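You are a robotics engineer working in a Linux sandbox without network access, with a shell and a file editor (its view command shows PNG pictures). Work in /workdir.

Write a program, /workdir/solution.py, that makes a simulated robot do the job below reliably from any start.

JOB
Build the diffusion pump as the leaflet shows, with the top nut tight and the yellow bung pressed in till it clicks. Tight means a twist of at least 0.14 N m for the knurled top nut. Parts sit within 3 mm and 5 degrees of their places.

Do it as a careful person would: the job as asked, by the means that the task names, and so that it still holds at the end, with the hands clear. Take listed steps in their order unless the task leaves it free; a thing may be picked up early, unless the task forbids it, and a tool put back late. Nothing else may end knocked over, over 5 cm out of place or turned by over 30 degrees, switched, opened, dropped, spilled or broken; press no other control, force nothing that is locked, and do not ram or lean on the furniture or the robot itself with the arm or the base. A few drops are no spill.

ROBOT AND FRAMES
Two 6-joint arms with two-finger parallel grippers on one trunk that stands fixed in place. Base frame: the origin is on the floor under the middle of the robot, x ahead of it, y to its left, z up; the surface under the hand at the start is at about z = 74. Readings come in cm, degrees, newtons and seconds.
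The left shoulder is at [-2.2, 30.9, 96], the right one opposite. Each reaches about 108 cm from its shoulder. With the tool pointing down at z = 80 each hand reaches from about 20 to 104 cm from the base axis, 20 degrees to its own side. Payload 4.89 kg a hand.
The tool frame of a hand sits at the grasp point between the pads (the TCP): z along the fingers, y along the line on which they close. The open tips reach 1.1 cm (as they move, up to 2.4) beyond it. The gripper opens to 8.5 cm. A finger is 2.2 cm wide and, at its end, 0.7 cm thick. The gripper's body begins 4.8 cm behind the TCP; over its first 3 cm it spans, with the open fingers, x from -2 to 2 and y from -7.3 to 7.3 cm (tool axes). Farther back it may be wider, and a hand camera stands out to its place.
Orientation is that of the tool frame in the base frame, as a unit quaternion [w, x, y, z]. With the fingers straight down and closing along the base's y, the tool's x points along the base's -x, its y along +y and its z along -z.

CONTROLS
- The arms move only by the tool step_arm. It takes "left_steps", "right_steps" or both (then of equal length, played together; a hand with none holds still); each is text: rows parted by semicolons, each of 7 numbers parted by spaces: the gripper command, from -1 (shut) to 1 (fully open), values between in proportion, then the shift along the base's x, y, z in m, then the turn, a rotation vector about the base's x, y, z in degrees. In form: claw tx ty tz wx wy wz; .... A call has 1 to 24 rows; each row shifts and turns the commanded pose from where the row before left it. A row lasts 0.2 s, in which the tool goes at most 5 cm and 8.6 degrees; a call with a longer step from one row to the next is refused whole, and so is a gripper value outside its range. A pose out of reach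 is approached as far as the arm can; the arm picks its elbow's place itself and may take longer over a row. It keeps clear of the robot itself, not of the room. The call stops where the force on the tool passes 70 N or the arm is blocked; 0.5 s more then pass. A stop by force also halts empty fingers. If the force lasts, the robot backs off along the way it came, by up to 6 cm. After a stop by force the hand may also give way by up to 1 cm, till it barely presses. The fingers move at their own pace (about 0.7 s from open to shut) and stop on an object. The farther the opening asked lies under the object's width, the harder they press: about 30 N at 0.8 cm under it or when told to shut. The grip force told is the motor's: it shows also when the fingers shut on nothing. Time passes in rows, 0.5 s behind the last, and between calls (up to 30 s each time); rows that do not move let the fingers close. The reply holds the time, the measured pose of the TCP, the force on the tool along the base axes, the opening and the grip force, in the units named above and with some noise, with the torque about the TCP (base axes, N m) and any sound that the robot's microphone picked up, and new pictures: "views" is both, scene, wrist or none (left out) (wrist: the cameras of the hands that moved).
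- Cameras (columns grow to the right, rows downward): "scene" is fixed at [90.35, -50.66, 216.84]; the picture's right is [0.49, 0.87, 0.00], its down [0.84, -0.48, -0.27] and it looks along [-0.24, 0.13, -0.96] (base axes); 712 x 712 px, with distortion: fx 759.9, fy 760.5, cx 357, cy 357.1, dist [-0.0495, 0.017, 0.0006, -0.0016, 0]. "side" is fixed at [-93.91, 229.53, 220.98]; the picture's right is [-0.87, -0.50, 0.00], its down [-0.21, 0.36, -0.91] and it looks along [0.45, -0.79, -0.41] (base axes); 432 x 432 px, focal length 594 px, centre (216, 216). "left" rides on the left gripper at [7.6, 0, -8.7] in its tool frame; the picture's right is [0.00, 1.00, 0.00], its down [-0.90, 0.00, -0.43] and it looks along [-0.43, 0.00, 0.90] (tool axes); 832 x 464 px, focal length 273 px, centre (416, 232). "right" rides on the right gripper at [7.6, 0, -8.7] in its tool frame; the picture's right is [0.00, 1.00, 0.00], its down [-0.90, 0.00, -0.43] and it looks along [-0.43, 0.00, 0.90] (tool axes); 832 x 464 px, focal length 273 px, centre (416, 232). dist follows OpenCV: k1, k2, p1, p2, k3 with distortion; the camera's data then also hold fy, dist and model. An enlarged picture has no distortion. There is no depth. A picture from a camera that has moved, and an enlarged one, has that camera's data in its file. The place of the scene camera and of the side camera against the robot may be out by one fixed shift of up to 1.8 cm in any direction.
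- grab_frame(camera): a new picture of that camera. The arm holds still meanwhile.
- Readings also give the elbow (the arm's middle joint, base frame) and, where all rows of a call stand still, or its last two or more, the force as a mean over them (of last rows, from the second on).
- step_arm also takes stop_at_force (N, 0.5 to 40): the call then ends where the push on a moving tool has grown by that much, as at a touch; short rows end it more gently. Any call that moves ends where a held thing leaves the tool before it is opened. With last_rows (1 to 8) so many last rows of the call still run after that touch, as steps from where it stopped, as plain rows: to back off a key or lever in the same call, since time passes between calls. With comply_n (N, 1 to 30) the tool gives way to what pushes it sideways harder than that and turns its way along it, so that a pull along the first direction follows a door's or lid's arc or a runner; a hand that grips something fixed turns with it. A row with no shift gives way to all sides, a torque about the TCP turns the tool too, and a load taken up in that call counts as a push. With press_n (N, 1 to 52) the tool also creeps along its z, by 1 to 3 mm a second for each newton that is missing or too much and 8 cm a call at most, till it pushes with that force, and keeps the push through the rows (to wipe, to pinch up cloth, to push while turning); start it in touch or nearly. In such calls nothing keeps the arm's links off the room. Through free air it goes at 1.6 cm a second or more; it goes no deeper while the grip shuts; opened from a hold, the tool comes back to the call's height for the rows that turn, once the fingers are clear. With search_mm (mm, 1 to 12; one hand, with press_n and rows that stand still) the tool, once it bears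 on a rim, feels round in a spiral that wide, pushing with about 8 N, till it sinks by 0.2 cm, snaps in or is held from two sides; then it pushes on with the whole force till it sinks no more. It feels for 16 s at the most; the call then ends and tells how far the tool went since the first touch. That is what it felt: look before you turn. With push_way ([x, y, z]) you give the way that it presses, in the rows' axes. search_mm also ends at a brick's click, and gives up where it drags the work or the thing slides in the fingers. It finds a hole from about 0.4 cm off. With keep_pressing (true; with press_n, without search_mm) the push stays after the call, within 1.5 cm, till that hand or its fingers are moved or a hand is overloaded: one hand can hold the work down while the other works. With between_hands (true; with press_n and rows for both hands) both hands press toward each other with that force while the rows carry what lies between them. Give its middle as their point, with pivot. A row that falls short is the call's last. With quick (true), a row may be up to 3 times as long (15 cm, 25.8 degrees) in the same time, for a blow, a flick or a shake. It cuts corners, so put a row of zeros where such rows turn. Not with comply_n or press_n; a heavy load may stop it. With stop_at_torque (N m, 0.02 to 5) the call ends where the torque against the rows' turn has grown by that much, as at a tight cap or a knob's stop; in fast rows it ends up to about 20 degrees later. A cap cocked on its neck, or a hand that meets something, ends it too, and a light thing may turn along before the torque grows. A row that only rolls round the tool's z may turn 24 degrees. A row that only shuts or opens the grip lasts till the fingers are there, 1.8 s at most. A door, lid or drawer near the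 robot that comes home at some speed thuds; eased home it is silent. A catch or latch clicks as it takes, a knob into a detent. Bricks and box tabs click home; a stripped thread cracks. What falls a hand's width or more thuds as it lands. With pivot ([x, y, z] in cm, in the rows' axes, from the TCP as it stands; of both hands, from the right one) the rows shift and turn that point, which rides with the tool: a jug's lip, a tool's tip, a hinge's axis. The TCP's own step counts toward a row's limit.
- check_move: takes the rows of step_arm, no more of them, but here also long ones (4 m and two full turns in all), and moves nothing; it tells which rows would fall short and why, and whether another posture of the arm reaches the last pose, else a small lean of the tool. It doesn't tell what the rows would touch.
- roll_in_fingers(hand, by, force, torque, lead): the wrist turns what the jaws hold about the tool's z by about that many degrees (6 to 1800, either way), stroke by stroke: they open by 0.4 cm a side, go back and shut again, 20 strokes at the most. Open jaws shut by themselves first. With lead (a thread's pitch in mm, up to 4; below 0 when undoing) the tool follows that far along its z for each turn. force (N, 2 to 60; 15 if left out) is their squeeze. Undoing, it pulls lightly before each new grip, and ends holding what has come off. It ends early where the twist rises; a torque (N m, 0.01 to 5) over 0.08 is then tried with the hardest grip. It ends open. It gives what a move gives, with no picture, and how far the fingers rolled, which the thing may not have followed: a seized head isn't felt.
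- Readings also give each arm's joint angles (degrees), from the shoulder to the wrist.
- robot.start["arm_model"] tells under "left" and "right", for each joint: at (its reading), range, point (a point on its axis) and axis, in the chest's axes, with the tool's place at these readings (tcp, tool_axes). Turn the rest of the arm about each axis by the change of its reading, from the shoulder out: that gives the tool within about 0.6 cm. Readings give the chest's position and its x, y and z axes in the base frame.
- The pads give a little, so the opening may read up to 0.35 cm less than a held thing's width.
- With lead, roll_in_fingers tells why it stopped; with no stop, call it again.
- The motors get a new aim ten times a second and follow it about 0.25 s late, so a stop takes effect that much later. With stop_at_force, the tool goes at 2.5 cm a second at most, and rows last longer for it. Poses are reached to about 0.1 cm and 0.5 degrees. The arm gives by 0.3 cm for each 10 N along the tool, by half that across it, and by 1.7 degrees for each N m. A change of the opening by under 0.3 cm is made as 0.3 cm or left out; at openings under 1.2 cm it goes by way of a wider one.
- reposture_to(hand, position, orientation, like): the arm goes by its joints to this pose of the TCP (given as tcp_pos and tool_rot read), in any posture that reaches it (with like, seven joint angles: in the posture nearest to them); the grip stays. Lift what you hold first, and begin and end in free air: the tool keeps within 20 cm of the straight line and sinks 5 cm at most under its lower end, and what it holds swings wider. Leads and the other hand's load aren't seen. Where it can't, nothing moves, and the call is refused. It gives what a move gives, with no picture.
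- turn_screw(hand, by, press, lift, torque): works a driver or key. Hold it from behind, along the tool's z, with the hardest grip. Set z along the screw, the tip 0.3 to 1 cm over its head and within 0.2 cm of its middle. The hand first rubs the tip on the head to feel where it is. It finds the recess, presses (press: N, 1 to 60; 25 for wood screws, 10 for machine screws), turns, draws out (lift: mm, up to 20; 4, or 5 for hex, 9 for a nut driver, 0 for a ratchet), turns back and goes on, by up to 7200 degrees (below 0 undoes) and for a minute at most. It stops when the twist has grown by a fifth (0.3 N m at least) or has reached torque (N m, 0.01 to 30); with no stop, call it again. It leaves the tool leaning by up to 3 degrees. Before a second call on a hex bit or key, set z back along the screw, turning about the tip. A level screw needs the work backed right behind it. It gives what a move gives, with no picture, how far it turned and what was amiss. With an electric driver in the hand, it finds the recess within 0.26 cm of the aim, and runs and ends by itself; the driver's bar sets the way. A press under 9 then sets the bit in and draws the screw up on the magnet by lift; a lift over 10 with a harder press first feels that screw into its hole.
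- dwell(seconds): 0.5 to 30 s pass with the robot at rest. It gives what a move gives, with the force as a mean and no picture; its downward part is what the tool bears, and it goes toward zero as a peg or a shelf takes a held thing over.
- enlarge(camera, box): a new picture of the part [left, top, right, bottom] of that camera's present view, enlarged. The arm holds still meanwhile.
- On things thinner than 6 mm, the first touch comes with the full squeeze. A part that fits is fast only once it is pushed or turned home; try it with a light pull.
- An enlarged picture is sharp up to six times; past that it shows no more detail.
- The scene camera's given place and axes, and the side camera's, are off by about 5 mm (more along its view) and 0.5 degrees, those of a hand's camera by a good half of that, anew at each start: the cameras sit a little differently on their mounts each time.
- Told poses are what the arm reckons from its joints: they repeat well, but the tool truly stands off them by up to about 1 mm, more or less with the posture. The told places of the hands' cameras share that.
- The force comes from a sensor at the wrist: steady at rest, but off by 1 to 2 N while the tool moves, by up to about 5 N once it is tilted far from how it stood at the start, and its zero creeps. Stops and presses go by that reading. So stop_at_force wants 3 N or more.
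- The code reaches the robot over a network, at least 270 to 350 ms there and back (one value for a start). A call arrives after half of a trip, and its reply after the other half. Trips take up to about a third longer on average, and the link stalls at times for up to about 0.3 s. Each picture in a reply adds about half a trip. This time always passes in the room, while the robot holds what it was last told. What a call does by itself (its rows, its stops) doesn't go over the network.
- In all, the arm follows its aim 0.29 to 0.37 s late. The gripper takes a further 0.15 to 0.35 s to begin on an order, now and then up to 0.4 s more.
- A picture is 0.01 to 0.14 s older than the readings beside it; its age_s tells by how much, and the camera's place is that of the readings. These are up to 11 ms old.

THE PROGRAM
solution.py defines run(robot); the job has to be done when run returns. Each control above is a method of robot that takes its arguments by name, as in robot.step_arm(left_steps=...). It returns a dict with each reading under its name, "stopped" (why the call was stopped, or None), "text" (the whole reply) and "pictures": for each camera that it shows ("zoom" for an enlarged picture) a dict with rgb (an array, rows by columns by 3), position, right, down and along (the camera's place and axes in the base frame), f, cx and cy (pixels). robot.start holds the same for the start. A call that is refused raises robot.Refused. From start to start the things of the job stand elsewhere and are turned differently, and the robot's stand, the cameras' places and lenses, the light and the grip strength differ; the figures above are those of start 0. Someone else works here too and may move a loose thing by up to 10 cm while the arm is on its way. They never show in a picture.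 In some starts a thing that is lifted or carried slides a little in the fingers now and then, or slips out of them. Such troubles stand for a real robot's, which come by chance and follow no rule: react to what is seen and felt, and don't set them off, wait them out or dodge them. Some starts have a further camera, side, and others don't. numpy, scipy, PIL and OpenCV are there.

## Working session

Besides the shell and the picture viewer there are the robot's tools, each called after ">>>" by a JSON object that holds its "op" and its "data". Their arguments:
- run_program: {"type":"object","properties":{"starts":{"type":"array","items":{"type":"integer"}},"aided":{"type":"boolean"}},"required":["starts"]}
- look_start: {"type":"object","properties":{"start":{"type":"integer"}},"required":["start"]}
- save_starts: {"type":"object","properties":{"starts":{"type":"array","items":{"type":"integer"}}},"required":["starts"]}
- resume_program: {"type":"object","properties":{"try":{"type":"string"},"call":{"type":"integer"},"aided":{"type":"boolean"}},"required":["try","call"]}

Start 0 reads:
t: 0.0
left_tcp_pos: [47.14, -5.01, 110.27]
left_tool_rot: [0.0, -0.001, 1.0, 0.0]
left_ft_force: [0.0, 0.0, 0.0]
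left_torque: [0.0, 0.0, 0.0]
left_finger_gap: 8.51
left_finger_force: 0.0
left_joint angles: [36.5, 16.3, 0.0, 77.1, 93.3, 90.0, 36.5]
left_elbow: [15.22, 34.41, 136.8]
right_tcp_pos: [38.37, -46.97, 104.04]
right_tool_rot: [0.0, -0.001, 1.0, 0.0]
right_ft_force: [0.0, 0.0, 0.0]
right_torque: [0.0, 0.0, 0.0]
right_finger_gap: 8.51
right_finger_force: 0.0
right_joint angles: [-32.9, -26.4, 0.0, 124.9, 98.5, 90.0, -33.0]
right_elbow: [-9.5, -31.21, 134.11]
chest position: [-0.01, 0.01, 95.99]
chest axes: [[1.0, 0.0004, 0.0], [-0.0004, 1.0, 0.0], [0.0, 0.0, 1.0]]
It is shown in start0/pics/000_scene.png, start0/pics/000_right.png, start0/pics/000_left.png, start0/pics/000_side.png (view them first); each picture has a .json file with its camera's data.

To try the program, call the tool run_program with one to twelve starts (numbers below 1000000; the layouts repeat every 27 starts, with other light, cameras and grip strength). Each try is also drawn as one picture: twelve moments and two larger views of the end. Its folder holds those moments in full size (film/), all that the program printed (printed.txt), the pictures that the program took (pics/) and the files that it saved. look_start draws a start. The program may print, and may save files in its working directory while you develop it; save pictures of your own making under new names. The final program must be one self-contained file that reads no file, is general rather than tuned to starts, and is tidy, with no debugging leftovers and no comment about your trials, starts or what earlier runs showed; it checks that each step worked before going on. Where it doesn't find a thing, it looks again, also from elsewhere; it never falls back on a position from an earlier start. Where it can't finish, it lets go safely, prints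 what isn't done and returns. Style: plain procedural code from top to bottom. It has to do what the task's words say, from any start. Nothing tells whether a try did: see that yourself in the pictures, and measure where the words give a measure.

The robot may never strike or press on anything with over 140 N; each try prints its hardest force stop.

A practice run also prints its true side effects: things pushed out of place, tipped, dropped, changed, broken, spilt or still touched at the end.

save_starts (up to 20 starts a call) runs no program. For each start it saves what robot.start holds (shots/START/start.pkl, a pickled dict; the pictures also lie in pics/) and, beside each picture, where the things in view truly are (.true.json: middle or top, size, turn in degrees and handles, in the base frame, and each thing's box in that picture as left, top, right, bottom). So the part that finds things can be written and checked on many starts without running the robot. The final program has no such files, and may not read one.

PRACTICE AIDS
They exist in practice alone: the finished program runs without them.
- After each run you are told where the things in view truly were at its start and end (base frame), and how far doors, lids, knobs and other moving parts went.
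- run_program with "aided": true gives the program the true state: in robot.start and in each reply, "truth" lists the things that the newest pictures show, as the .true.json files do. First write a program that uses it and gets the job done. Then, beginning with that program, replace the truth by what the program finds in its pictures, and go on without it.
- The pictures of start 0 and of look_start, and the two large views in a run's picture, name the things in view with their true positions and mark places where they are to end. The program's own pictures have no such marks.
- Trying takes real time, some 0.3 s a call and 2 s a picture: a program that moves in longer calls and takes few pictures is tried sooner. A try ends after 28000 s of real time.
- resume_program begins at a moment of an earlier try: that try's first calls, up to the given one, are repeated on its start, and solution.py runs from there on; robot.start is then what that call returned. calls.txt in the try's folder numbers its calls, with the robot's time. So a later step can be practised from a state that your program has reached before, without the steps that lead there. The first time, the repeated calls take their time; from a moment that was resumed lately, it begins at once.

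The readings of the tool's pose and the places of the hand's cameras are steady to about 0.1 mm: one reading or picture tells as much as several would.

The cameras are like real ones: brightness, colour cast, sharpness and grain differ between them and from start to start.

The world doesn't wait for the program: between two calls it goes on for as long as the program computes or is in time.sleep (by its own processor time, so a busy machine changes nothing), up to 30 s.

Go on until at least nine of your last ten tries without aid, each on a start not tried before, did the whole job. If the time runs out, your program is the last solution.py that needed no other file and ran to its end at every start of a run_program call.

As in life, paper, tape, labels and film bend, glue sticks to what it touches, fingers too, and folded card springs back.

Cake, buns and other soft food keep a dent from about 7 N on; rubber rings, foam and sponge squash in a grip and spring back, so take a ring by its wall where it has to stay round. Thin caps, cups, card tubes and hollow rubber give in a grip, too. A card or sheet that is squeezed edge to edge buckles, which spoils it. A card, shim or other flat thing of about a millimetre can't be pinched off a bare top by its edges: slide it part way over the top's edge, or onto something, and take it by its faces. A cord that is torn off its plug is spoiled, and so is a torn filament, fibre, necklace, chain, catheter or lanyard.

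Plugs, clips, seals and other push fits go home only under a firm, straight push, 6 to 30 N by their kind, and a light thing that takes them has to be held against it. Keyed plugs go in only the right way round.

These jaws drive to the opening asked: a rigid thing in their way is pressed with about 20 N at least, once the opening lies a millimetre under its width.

```bash
cd /workdir; ls -laR . | head -50; cat start0/pics/*.json; nproc; python3 -V
```

```text
.:
total 16
drwxr-xr-x  4 agent agent 4096 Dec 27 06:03 .
drwxr-xr-x 22 root  root  4096 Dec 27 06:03 ..
drwxr-xr-x  2 agent agent 4096 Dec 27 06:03 pics
drwxr-xr-x  3 agent agent 4096 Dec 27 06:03 start0

./pics:
total 8
drwxr-xr-x 2 agent agent 4096 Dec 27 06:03 .
drwxr-xr-x 4 agent agent 4096 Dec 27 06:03 ..

./start0:
total 12
drwxr-xr-x 3 agent agent 4096 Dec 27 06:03 .
drwxr-xr-x 4 agent agent 4096 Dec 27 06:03 ..
drwxr-xr-x 2 agent agent 4096 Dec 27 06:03 pics

./start0/pics:
total 1860
drwxr-xr-x 2 agent agent   4096 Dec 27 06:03 .
drwxr-xr-x 3 agent agent   4096 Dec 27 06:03 ..
-rw-r--r-- 1 agent agent    193 Jan  1  1970 000_left.json
-rw-r--r-- 1 agent agent 450531 Jan  1  1970 000_left.png
-rw-r--r-- 1 agent agent    192 Jan  1  1970 000_right.json
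-rw-r--r-- 1 agent agent 487739 Jan  1  1970 000_right.png
-rw-r--r-- 1 agent agent    273 Jan  1  1970 000_scene.json
-rw-r--r-- 1 agent agent 651882 Jan  1  1970 000_scene.png
-rw-r--r-- 1 agent agent    199 Jan  1  1970 000_side.json
-rw-r--r-- 1 agent agent 278668 Jan  1  1970 000_side.png
{"position": [39.64, -5.0, 118.91], "right": [-0.0009, 1.0, -0.0001], "down": [0.9039, 0.0008, 0.4278], "along": [0.4278, 0.0003, -0.9039], "f": 272.8, "cx": 416.0, "cy": 232.0, "age_s": 0.036}{"position": [30.77, -46.95, 112.68], "right": [-0.0011, 1.0, -0.0004], "down": [0.9038, 0.0011, 0.4279], "along": [0.4279, 0.0, -0.9038], "f": 272.8, "cx": 416.0, "cy": 232.0, "age_s": 0.036}{"position": [90.35, -50.66, 216.84], "right": [0.4945, 0.8692, 0.0], "down": [0.8366, -0.476, -0.2712], "along": [-0.2358, 0.1341, -0.9625], "f": 759.9, "cx": 357.0, "cy": 357.1, "fy": 760.5, "dist": [-0.0495, 0.017, 0.0006, -0.0016, 0], "model": "radial", "age_s": 0.051}{"position": [-93.91, 229.53, 220.98], "right": [-0.8666, -0.4991, 0.0], "down": [-0.2066, 0.3587, -0.9103], "along": [0.4543, -0.7888, -0.4139], "f": 593.5, "cx": 216.0, "cy": 216.0, "age_s": 0.032}2
Python 3.13.15
```

View /workdir/start0/pics/000_scene.png

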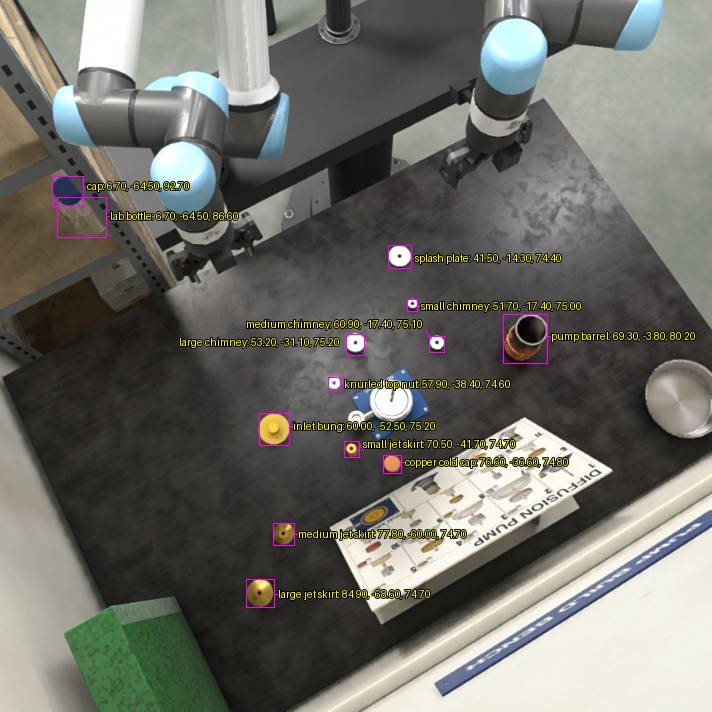

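View /workdir/start0/pics/000_right.png

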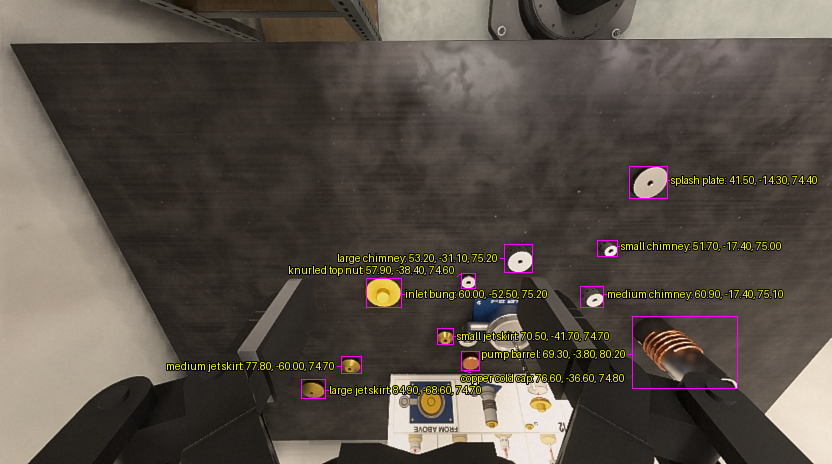

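View /workdir/start0/pics/000_left.png

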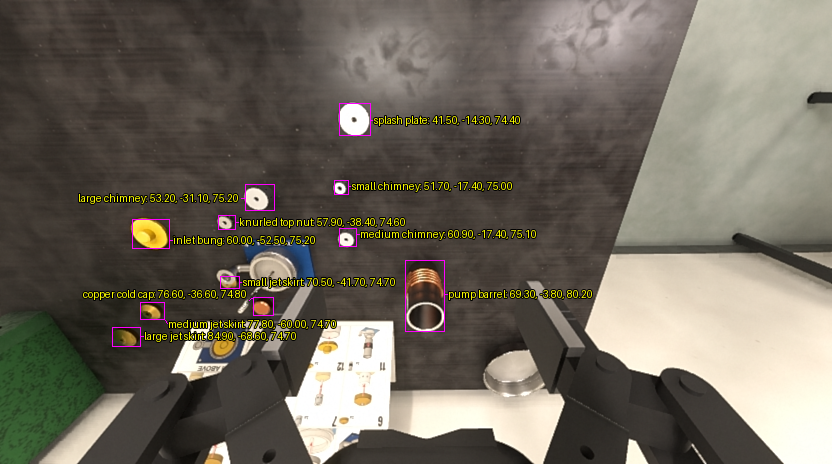

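View /workdir/start0/pics/000_side.png

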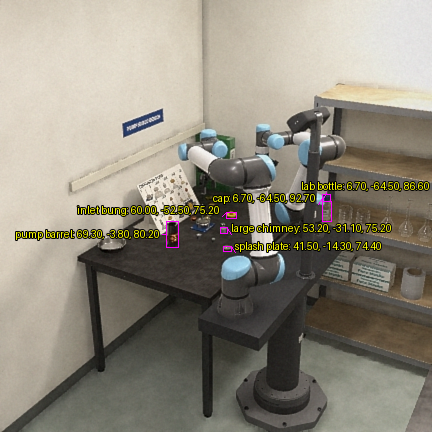

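>>> {"op": "save_starts", "data": {"starts": [0,1,2,3,4,5,6,7,8,9,10,11,12,13]}}

```text
shots/0: start.pkl, pics/000_scene.true.json, pics/000_right.true.json, pics/000_left.true.json, pics/000_side.true.json
shots/1: start.pkl, pics/000_scene.true.json, pics/000_right.true.json, pics/000_left.true.json, pics/000_side.true.json
shots/2: start.pkl, pics/000_scene.true.json, pics/000_right.true.json, pics/000_left.true.json, pics/000_side.true.json
shots/3: start.pkl, pics/000_scene.true.json, pics/000_right.true.json, pics/000_left.true.json, pics/000_side.true.json
shots/4: start.pkl, pics/000_scene.true.json, pics/000_right.true.json, pics/000_left.true.json, pics/000_side.true.json
shots/5: start.pkl, pics/000_scene.true.json, pics/000_right.true.json, pics/000_left.true.json, pics/000_side.true.json
shots/6: start.pkl, pics/000_scene.true.json, pics/000_right.true.json, pics/000_left.true.json, pics/000_side.true.json
shots/7: start.pkl, pics/000_scene.true.json, pics/000_right.true.json, pics/000_left.true.json, pics/000_side.true.json
shots/8: start.pkl, pics/000_scene.true.json, pics/000_right.true.json, pics/000_left.true.json, pics/000_side.true.json
shots/9: start.pkl, pics/000_scene.true.json, pics/000_right.true.json, pics/000_left.true.json, pics/000_side.true.json
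shots/10: start.pkl, pics/000_scene.true.json, pics/000_right.true.json, pics/000_left.true.json, pics/000_side.true.json
shots/11: start.pkl, pics/000_scene.true.json, pics/000_right.true.json, pics/000_left.true.json, pics/000_side.true.json
shots/12: start.pkl, pics/000_scene.true.json, pics/000_right.true.json, pics/000_left.true.json, pics/000_side.true.json
shots/13: start.pkl, pics/000_scene.true.json, pics/000_right.true.json, pics/000_left.true.json, pics/000_side.true.json
```

```bash
cd /workdir; cat > solution.py <<'E'
from PIL import Image
def run(robot):
    print({k:(v if k!='pictures' else list(v)) for k,v in robot.start.items()})
    for i,b in enumerate([[320,400,620,640],[330,480,480,630],[420,440,570,590],[480,400,630,550],[330,350,450,470]]):
        r=robot.enlarge(camera='scene',box=b)
        print(r['text'], r['pictures']['zoom']['rgb'].shape,{k:v for k,v in r['pictures']['zoom'].items() if k!='rgb'})
E
```

```text
(no output)
```

>>> {"op": "run_program", "data": {"starts": [0], "aided": true}}

```text
start 0: the program ran to its end; ended at 3 s after 5 calls; force stops 0; side effects: none; picture: runs/002_start0/film.png
truly, at the start (base frame, cm): splash plate middle [41.5, -14.3, 74.4], turned -28.0 degrees; large chimney middle [53.2, -31.1, 75.2], turned -137.0 degrees; large jet skirt middle [84.9, -68.6, 74.7], turned -70.0 degrees; medium chimney middle [60.9, -17.4, 75.1], turned 132.0 degrees; medium jet skirt middle [77.8, -60.0, 74.7], turned -1.0 degrees; small chimney middle [51.7, -17.4, 75.0], turned 76.0 degrees; small jet skirt middle [70.5, -41.7, 74.7], turned -50.0 degrees; copper cold cap middle [76.6, -36.6, 74.8], turned -46.0 degrees; pump barrel middle [69.3, -3.8, 80.2], turned -135.0 degrees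; knurled top nut middle [57.9, -38.4, 74.6], turned 116.0 degrees; inlet bung middle [60.0, -52.5, 75.2], turned -130.0 degrees; cap middle [6.7, -64.5, 92.7], turned -171.0 degrees; lab bottle middle [6.7, -64.5, 86.6], turned -171.0 degrees
truly, at the end (base frame, cm): splash plate middle [41.5, -14.3, 74.4], turned -28.0 degrees; large chimney middle [53.2, -31.1, 75.2], turned -137.0 degrees; large jet skirt middle [84.9, -68.6, 74.7], turned -70.0 degrees; medium chimney middle [60.9, -17.4, 75.1], turned 132.0 degrees; medium jet skirt middle [77.8, -60.0, 74.7], turned -1.0 degrees; small chimney middle [51.7, -17.4, 75.0], turned 76.0 degrees; small jet skirt middle [70.5, -41.7, 74.7], turned -50.0 degrees; copper cold cap middle [76.6, -36.6, 74.8], turned -46.0 degrees; pump barrel middle [69.3, -3.8, 80.2], turned -135.0 degrees; knurled top nut middle [57.9, -38.4, 74.6], turned 116.0 degrees; inlet bung middle [60.0, -52.5, 75.2], turned -130.0 degrees; cap middle [6.7, -64.5, 92.7], turned -171.0 degrees; lab bottle middle [6.7, -64.5, 86.6], turned -171.0 degrees
[0.0, 0.0, -1.0], [0.5942, 0.8043, 0.0], [0.0, 0.0, 0.0], [0.5942, 0.8043, 0.0], [-0.5942, -0.8043, 0.0], [0.8043, -0.5942, -0.0008], [0.0006, -0.0006, 1.0]], 'slides': [False, False, False, False, False, False, False], 'tcp': [47.14, -5.05, 14.28], 'tool_axes': [[-1.0, -0.0006, 0.0006], [-0.0006, 1.0, 0.0006], [-0.0006, 0.0006, -1.0]]}, 'right': {'at': [-32.92, -26.37, 0.0, 124.93, 98.54, 90.01, -32.95], 'range': [[-170.0, 170.0], [-95.0, 112.0], [0.0, 0.0], [2.0, 164.0], [-66.0, 273.0], [-170.0, 170.0], [-175.0, 175.0]], 'point': [[6.0, -42.0, 0.0], [13.5, -30.42, 0.0], [13.5, -30.42, 0.0], [-9.47, -31.15, 38.08], [23.07, -52.22, 32.24], [29.97, -41.56, 32.24], [38.37, -46.99, 22.24]],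 'axis': [[0.0, 0.0, 1.0], [0.5435, 0.8394, 0.0], [0.0, 0.0, 0.0], [0.5435, 0.8394, 0.0], [-0.5435, -0.8394, 0.0], [-0.8394, 0.5435, 0.0003], [-0.0004, 0.0, -1.0]], 'slides': [False, False, False, False, False, False, False], 'tcp': [38.36, -46.99, 8.04], 'tool_axes': [[-1.0, -0.0006, 0.0004], [-0.0006, 1.0, 0.0], [-0.0004, 0.0, -1.0]]}}}
2.34 times; it has an f, cx and cy of its own (712, 712, 3) {'position': array([ 90.35, -50.66, 216.84]), 'right': array([0.4945, 0.8692, 0.    ]), 'down': array([ 0.8366, -0.476 , -0.2712]), 'along': array([-0.2358,  0.1341, -0.9625]), 'f': 1781.4, 'cx': 86.8, 'cy': -29.8, 'age_s': 0.055}
4.69 times; it has an f, cx and cy of its own (712, 712, 3) {'position': array([ 90.35, -50.66, 216.84]), 'right': array([0.4945, 0.8692, 0.    ]), 'down': array([ 0.8366, -0.476 , -0.2712]), 'along': array([-0.2358,  0.1341, -0.9625]), 'f': 3565.9, 'cx': 128.0, 'cy': -577.0, 'age_s': 0.054}
4.68 times; it has an f, cx and cy of its own (712, 712, 3) {'position': array([ 90.35, -50.66, 216.84]), 'right': array([0.4945, 0.8692, 0.    ]), 'down': array([ 0.8366, -0.476 , -0.2712]), 'along': array([-0.2358,  0.1341, -0.9625]), 'f': 3560.0, 'cx': -295.8, 'cy': -388.1, 'age_s': 0.028}
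4.66 times; it has an f, cx and cy of its own (712, 712, 3) {'position': array([ 90.35, -50.66, 216.84]), 'right': array([0.4945, 0.8692, 0.    ]), 'down': array([ 0.8366, -0.476 , -0.2712]), 'along': array([-0.2358,  0.1341, -0.9625]), 'f': 3542.7, 'cx': -574.8, 'cy': -197.7, 'age_s': 0.034}
5.92 times; it has an f, cx and cy of its own (712, 712, 3) {'position': array([ 90.35, -50.66, 216.84]), 'right': array([0.4945, 0.8692, 0.    ]), 'down': array([ 0.8366, -0.476 , -0.2712]), 'along': array([-0.2358,  0.1341, -0.9625]), 'f': 4500.8, 'cx': 159.6, 'cy': 42.3, 'age_s': 0.047}
```

```bash
cd /workdir; ls -R runs shots/0; cat runs/002_start0/printed.txt | cut -c1-3000; cat shots/0/pics/000_scene.true.json; cat runs/002_start0/calls.txt
```

```text
runs:
002_start0

runs/002_start0:
calls.txt
film
film.png
pics
printed.txt
solution.py

runs/002_start0/film:
00_0s.png
01_0s.png
02_0s.png
03_0s.png
04_0s.png
05_0s.png
06_3s.png
07_3s.png
08_3s.png
09_3s.png
10_3s.png
11_3s.png

runs/002_start0/pics:
000_left.json
000_left.png
000_right.json
000_right.png
000_scene.json
000_scene.png
000_side.json
000_side.png
001_zoom.json
001_zoom.png
002_zoom.json
002_zoom.png
003_zoom.json
003_zoom.png
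004_zoom.json
004_zoom.png
005_zoom.json
005_zoom.png

shots/0:
pics
start.pkl

shots/0/pics:
000_left.json
000_left.png
000_left.true.json
000_right.json
000_right.png
000_right.true.json
000_scene.json
000_scene.png
000_scene.true.json
000_side.json
000_side.png
000_side.true.json
{'stopped': None, 'text': 't: 0.0\nleft_tcp_pos: [47.14, -5.01, 110.27]\nleft_tool_rot: [0.0, -0.001, 1.0, 0.0]\nleft_ft_force: [0.0, 0.0, 0.0]\nleft_torque: [0.0, 0.0, 0.0]\nleft_finger_gap: 8.51\nleft_finger_force: 0.0\nleft_joint angles: [36.5, 16.3, 0.0, 77.1, 93.3, 90.0, 36.5]\nleft_elbow: [15.22, 34.41, 136.8]\nright_tcp_pos: [38.37, -46.97, 104.04]\nright_tool_rot: [0.0, -0.001, 1.0, 0.0]\nright_ft_force: [0.0, 0.0, 0.0]\nright_torque: [0.0, 0.0, 0.0]\nright_finger_gap: 8.51\nright_finger_force: 0.0\nright_joint angles: [-32.9, -26.4, 0.0, 124.9, 98.5, 90.0, -33.0]\nright_elbow: [-9.5, -31.21, 134.11]\nchest position: [-0.01, 0.01, 95.99]\nchest axes: [[1.0, 0.0004, 0.0], [-0.0004, 1.0, 0.0], [0.0, 0.0, 1.0]]', 't': 0.0, 'left_tcp_pos': [47.14, -5.01, 110.27], 'left_tool_rot': [0.0, -0.001, 1.0, 0.0], 'left_ft_force': [0.0, 0.0, 0.0], 'left_torque': [0.0, 0.0, 0.0], 'left_finger_gap': 8.51, 'left_finger_force': 0.0, 'left_joint angles': [36.5, 16.3, 0.0, 77.1, 93.3, 90.0, 36.5], 'left_elbow': [15.22, 34.41, 136.8], 'right_tcp_pos': [38.37, -46.97, 104.04], 'right_tool_rot': [0.0, -0.001, 1.0, 0.0], 'right_ft_force': [0.0, 0.0, 0.0], 'right_torque': [0.0, 0.0, 0.0], 'right_finger_gap': 8.51, 'right_finger_force': 0.0, 'right_joint angles': [-32.9, -26.4, 0.0, 124.9, 98.5, 90.0, -33.0], 'right_elbow': [-9.5, -31.21, 134.11], 'chest position': [-0.01, 0.01, 95.99], 'chest axes': [[1.0, 0.0004, 0.0], [-0.0004, 1.0, 0.0], [0.0, 0.0, 1.0]], 'truth': [{'name': 'splash plate', 'centre': [41.5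, -14.3, 74.4], 'size': [4.4, 4.4, 0.9], 'yaw': -28.0, 'tilt': 0, 'foot_top_z': [74.0, 74.9]}, {'name': 'large chimney', 'centre': [53.2, -31.1, 75.2], 'size': [3.6, 3.4, 2.4], 'yaw': -137.0, 'tilt': 0, 'foot_top_z': [74.0, 76.4]}, {'name': 'large jet skirt', 'centre': [84.9, -68.6, 74.7], 'size': [4.7, 4.7, 1.5], 'yaw': -70.0, 'tilt': 0, 'foot_top_z': [74.0, 75.5]}, {'name': 'medium chimney', 'centre': [60.9, -17.4, 75.1], 'size': [2.6, 2.5, 2.2], 'yaw': 132.0, 'tilt': 0, 'foot_top_z': [74.0, 76.2]}, {'name': 'medium jet skirt', 'centre': [77.8, -60.0, 74.7], 'size': [3.8, 3.8, 1.5], 'yaw': -1.0, 'tilt': 0, 'foot_top_z': [74.0, 75.5]}, {'name': 'small chimney', 'centre': [51.7, -17.4, 75.0], 'size': [1.8, 1.7, 2.0], 'yaw': 76.0, 'tilt': 0, 'foot_top_z': [74.0, 76.0]}, {'name': 'small jet skirt', 'centre': [70.5, -41.7, 74.7], 'size': [3.0, 3.0, 1.5], 'yaw': -50.0, 'tilt': 0, 'foot_top_z': [74.0, 75.5]}, {'name': 'copper cold cap', 'centre': [76.6, -36.6, 74.8], 'size': [3.3, 3.3, 1.6], 'yaw': -46.0, 'tilt': 0, 'foot_top_z': [74.0, 75.6]}, {'name': 'pump barrel', 'centre': [69.3, -3.8, 80.2], 'size': [6.6, 6.6, 12.4], 'yaw': -135.0, 'tilt': 0, 'foot_top_z': [74.0, 86.4]}, {'name': 'knurled top nut', 'centre': [57.9, -38.4, 74.6], 'size': [2.2, 2.1, 1.2], 'yaw': 116.0, 'tilt': 0, 'foot_top_z': [74.0, 75.2]}, {'name': 'inlet bung', 'centre': [60.0, -52.5, 75.2], 'size': [5.8, 5.8, 2.4], 'yaw': -130.0, 'tilt': 0, 'foot_top_z': [74.0, 76.4]}, {'name': 'cap', 'cent
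2.34 times; it has an f, cx and cy of its own (712, 712, 3) {'position': array([ 90.35, -50.66, 216.84]), 'right': array([0.4945, 0.8692, 0.    ]), 'down': array([ 0.8366, -0.476 , -0.2712]), 'along': array([-0.2358,  0.1341, -0.9625]), 'f': 1781.4, 'cx': 86.8, 'cy': -29.8, 'age_s': 0.055}
4.69 times; it has an f, cx and cy of its own (712, 712, 3) {'position': array([ 90.35, -50.66, 216.84]), 'right': array([0.4945, 0.8692, 0.    ]), 'down': array([ 0.8366, -0.476 , -0.2712]), 'along': array([-0.2358,  0.1341, -0.9625]), 'f': 3565.9, 'cx': 128.0, 'cy': -577.0, 'age_s': 0.054}
4.68 times; it has an f, cx and cy of its own (712, 712, 3) {'position': array([ 90.35, -50.66, 216.84]), 'right': array([0.4945, 0.8692, 0.    ]), 'down': array([ 0.8366, -0.476 , -0.2712]), 'along': array([-0.2358,  0.1341, -0.9625]), 'f': 3560.0, 'cx': -295.8, 'cy': -388.1, 'age_s': 0.028}
4.66 times; it has an f, cx and cy of its own (712, 712, 3) {'position': array([ 90.35, -50.66, 216.84]), 'right': array([0.4945, 0.8692, 0.    ]), 'down': array([ 0.8366, -0.476 , -0.2712]), 'along': array([-0.2358,  0.1341, -0.9625]), 'f': 3542.7, 'cx': -574.8, 'cy': -197.7, 'age_s': 0.034}
5.92 times; it has an f, cx and cy of its own (712, 712, 3) {'position': array([ 90.35, -50.66, 216.84]), 'right': array([0.4945, 0.8692, 0.    ]), 'down': array([ 0.8366, -0.476 , -0.2712]), 'along': array([-0.2358,  0.1341, -0.9625]), 'f': 4500.8, 'cx': 159.6, 'cy': 42.3, 'age_s': 0.047}
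{"time_s": 0.0, "things": [{"name": "splash plate", "centre": [41.5, -14.3, 74.4], "size": [4.4, 4.4, 0.9], "yaw": -28.0, "tilt": 0, "foot_top_z": [74.0, 74.9], "box": [388, 245, 411, 268]}, {"name": "large chimney", "centre": [53.2, -31.1, 75.2], "size": [3.6, 3.4, 2.4], "yaw": -137.0, "tilt": 0, "foot_top_z": [74.0, 76.4], "box": [346, 334, 364, 355]}, {"name": "large jet skirt", "centre": [84.9, -68.6, 74.7], "size": [4.7, 4.7, 1.5], "yaw": -70.0, "tilt": 0, "foot_top_z": [74.0, 75.5], "box": [246, 579, 274, 607]}, {"name": "medium chimney", "centre": [60.9, -17.4, 75.1], "size": [2.6, 2.5, 2.2], "yaw": 132.0, "tilt": 0, "foot_top_z": [74.0, 76.2], "box": [429, 336, 444, 352]}, {"name": "medium jet skirt", "centre": [77.8, -60.0, 74.7], "size": [3.8, 3.8, 1.5], "yaw": -1.0, "tilt": 0, "foot_top_z": [74.0, 75.5], "box": [273, 523, 294, 545]}, {"name": "small chimney", "centre": [51.7, -17.4, 75.0], "size": [1.8, 1.7, 2.0], "yaw": 76.0, "tilt": 0, "foot_top_z": [74.0, 76.0], "box": [407, 299, 417, 311]}, {"name": "small jet skirt", "centre": [70.5, -41.7, 74.7], "size": [3.0, 3.0, 1.5], "yaw": -50.0, "tilt": 0, "foot_top_z": [74.0, 75.5], "box": [344, 441, 359, 457]}, {"name": "copper cold cap", "centre": [76.6, -36.6, 74.8], "size": [3.3, 3.3, 1.6], "yaw": -46.0, "tilt": 0, "foot_top_z": [74.0, 75.6], "box": [383, 455, 401, 473]}, {"name": "pump barrel", "centre": [69.3, -3.8, 80.2], "size": [6.6, 6.6, 12.4], "yaw": -135.0, "tilt": 0, "foot_top_z": [74.0, 86.4], "box": [503, 314, 547, 363]}, {"name": "knurled top nut", "centre": [57.9, -38.4, 74.6], "size": [2.2, 2.1, 1.2], "yaw": 116.0, "tilt": 0, "foot_top_z": [74.0, 75.2], "box": [328, 377, 340, 390]}, {"name": "inlet bung", "centre": [60.0, -52.5, 75.2], "size": [5.8, 5.8, 2.4], "yaw": -130.0, "tilt": 0, "foot_top_z":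 [74.0, 76.4], "box": [259, 413, 289, 445]}, {"name": "cap", "centre": [6.7, -64.5, 92.7], "size": [4.7, 4.7, 2.6], "yaw": -171.0, "tilt": 0, "foot_top_z": [91.4, 94.0], "box": [52, 176, 83, 206]}, {"name": "lab bottle", "centre": [6.7, -64.5, 86.6], "size": [7.0, 7.0, 13.6], "yaw": -171.0, "tilt": 0, "foot_top_z": [79.8, 93.4], "box": [57, 197, 106, 237]}]}1 0.3 s enlarge
2 0.9 s enlarge
3 1.5 s enlarge
4 2.0 s enlarge
5 2.6 s enlarge
```

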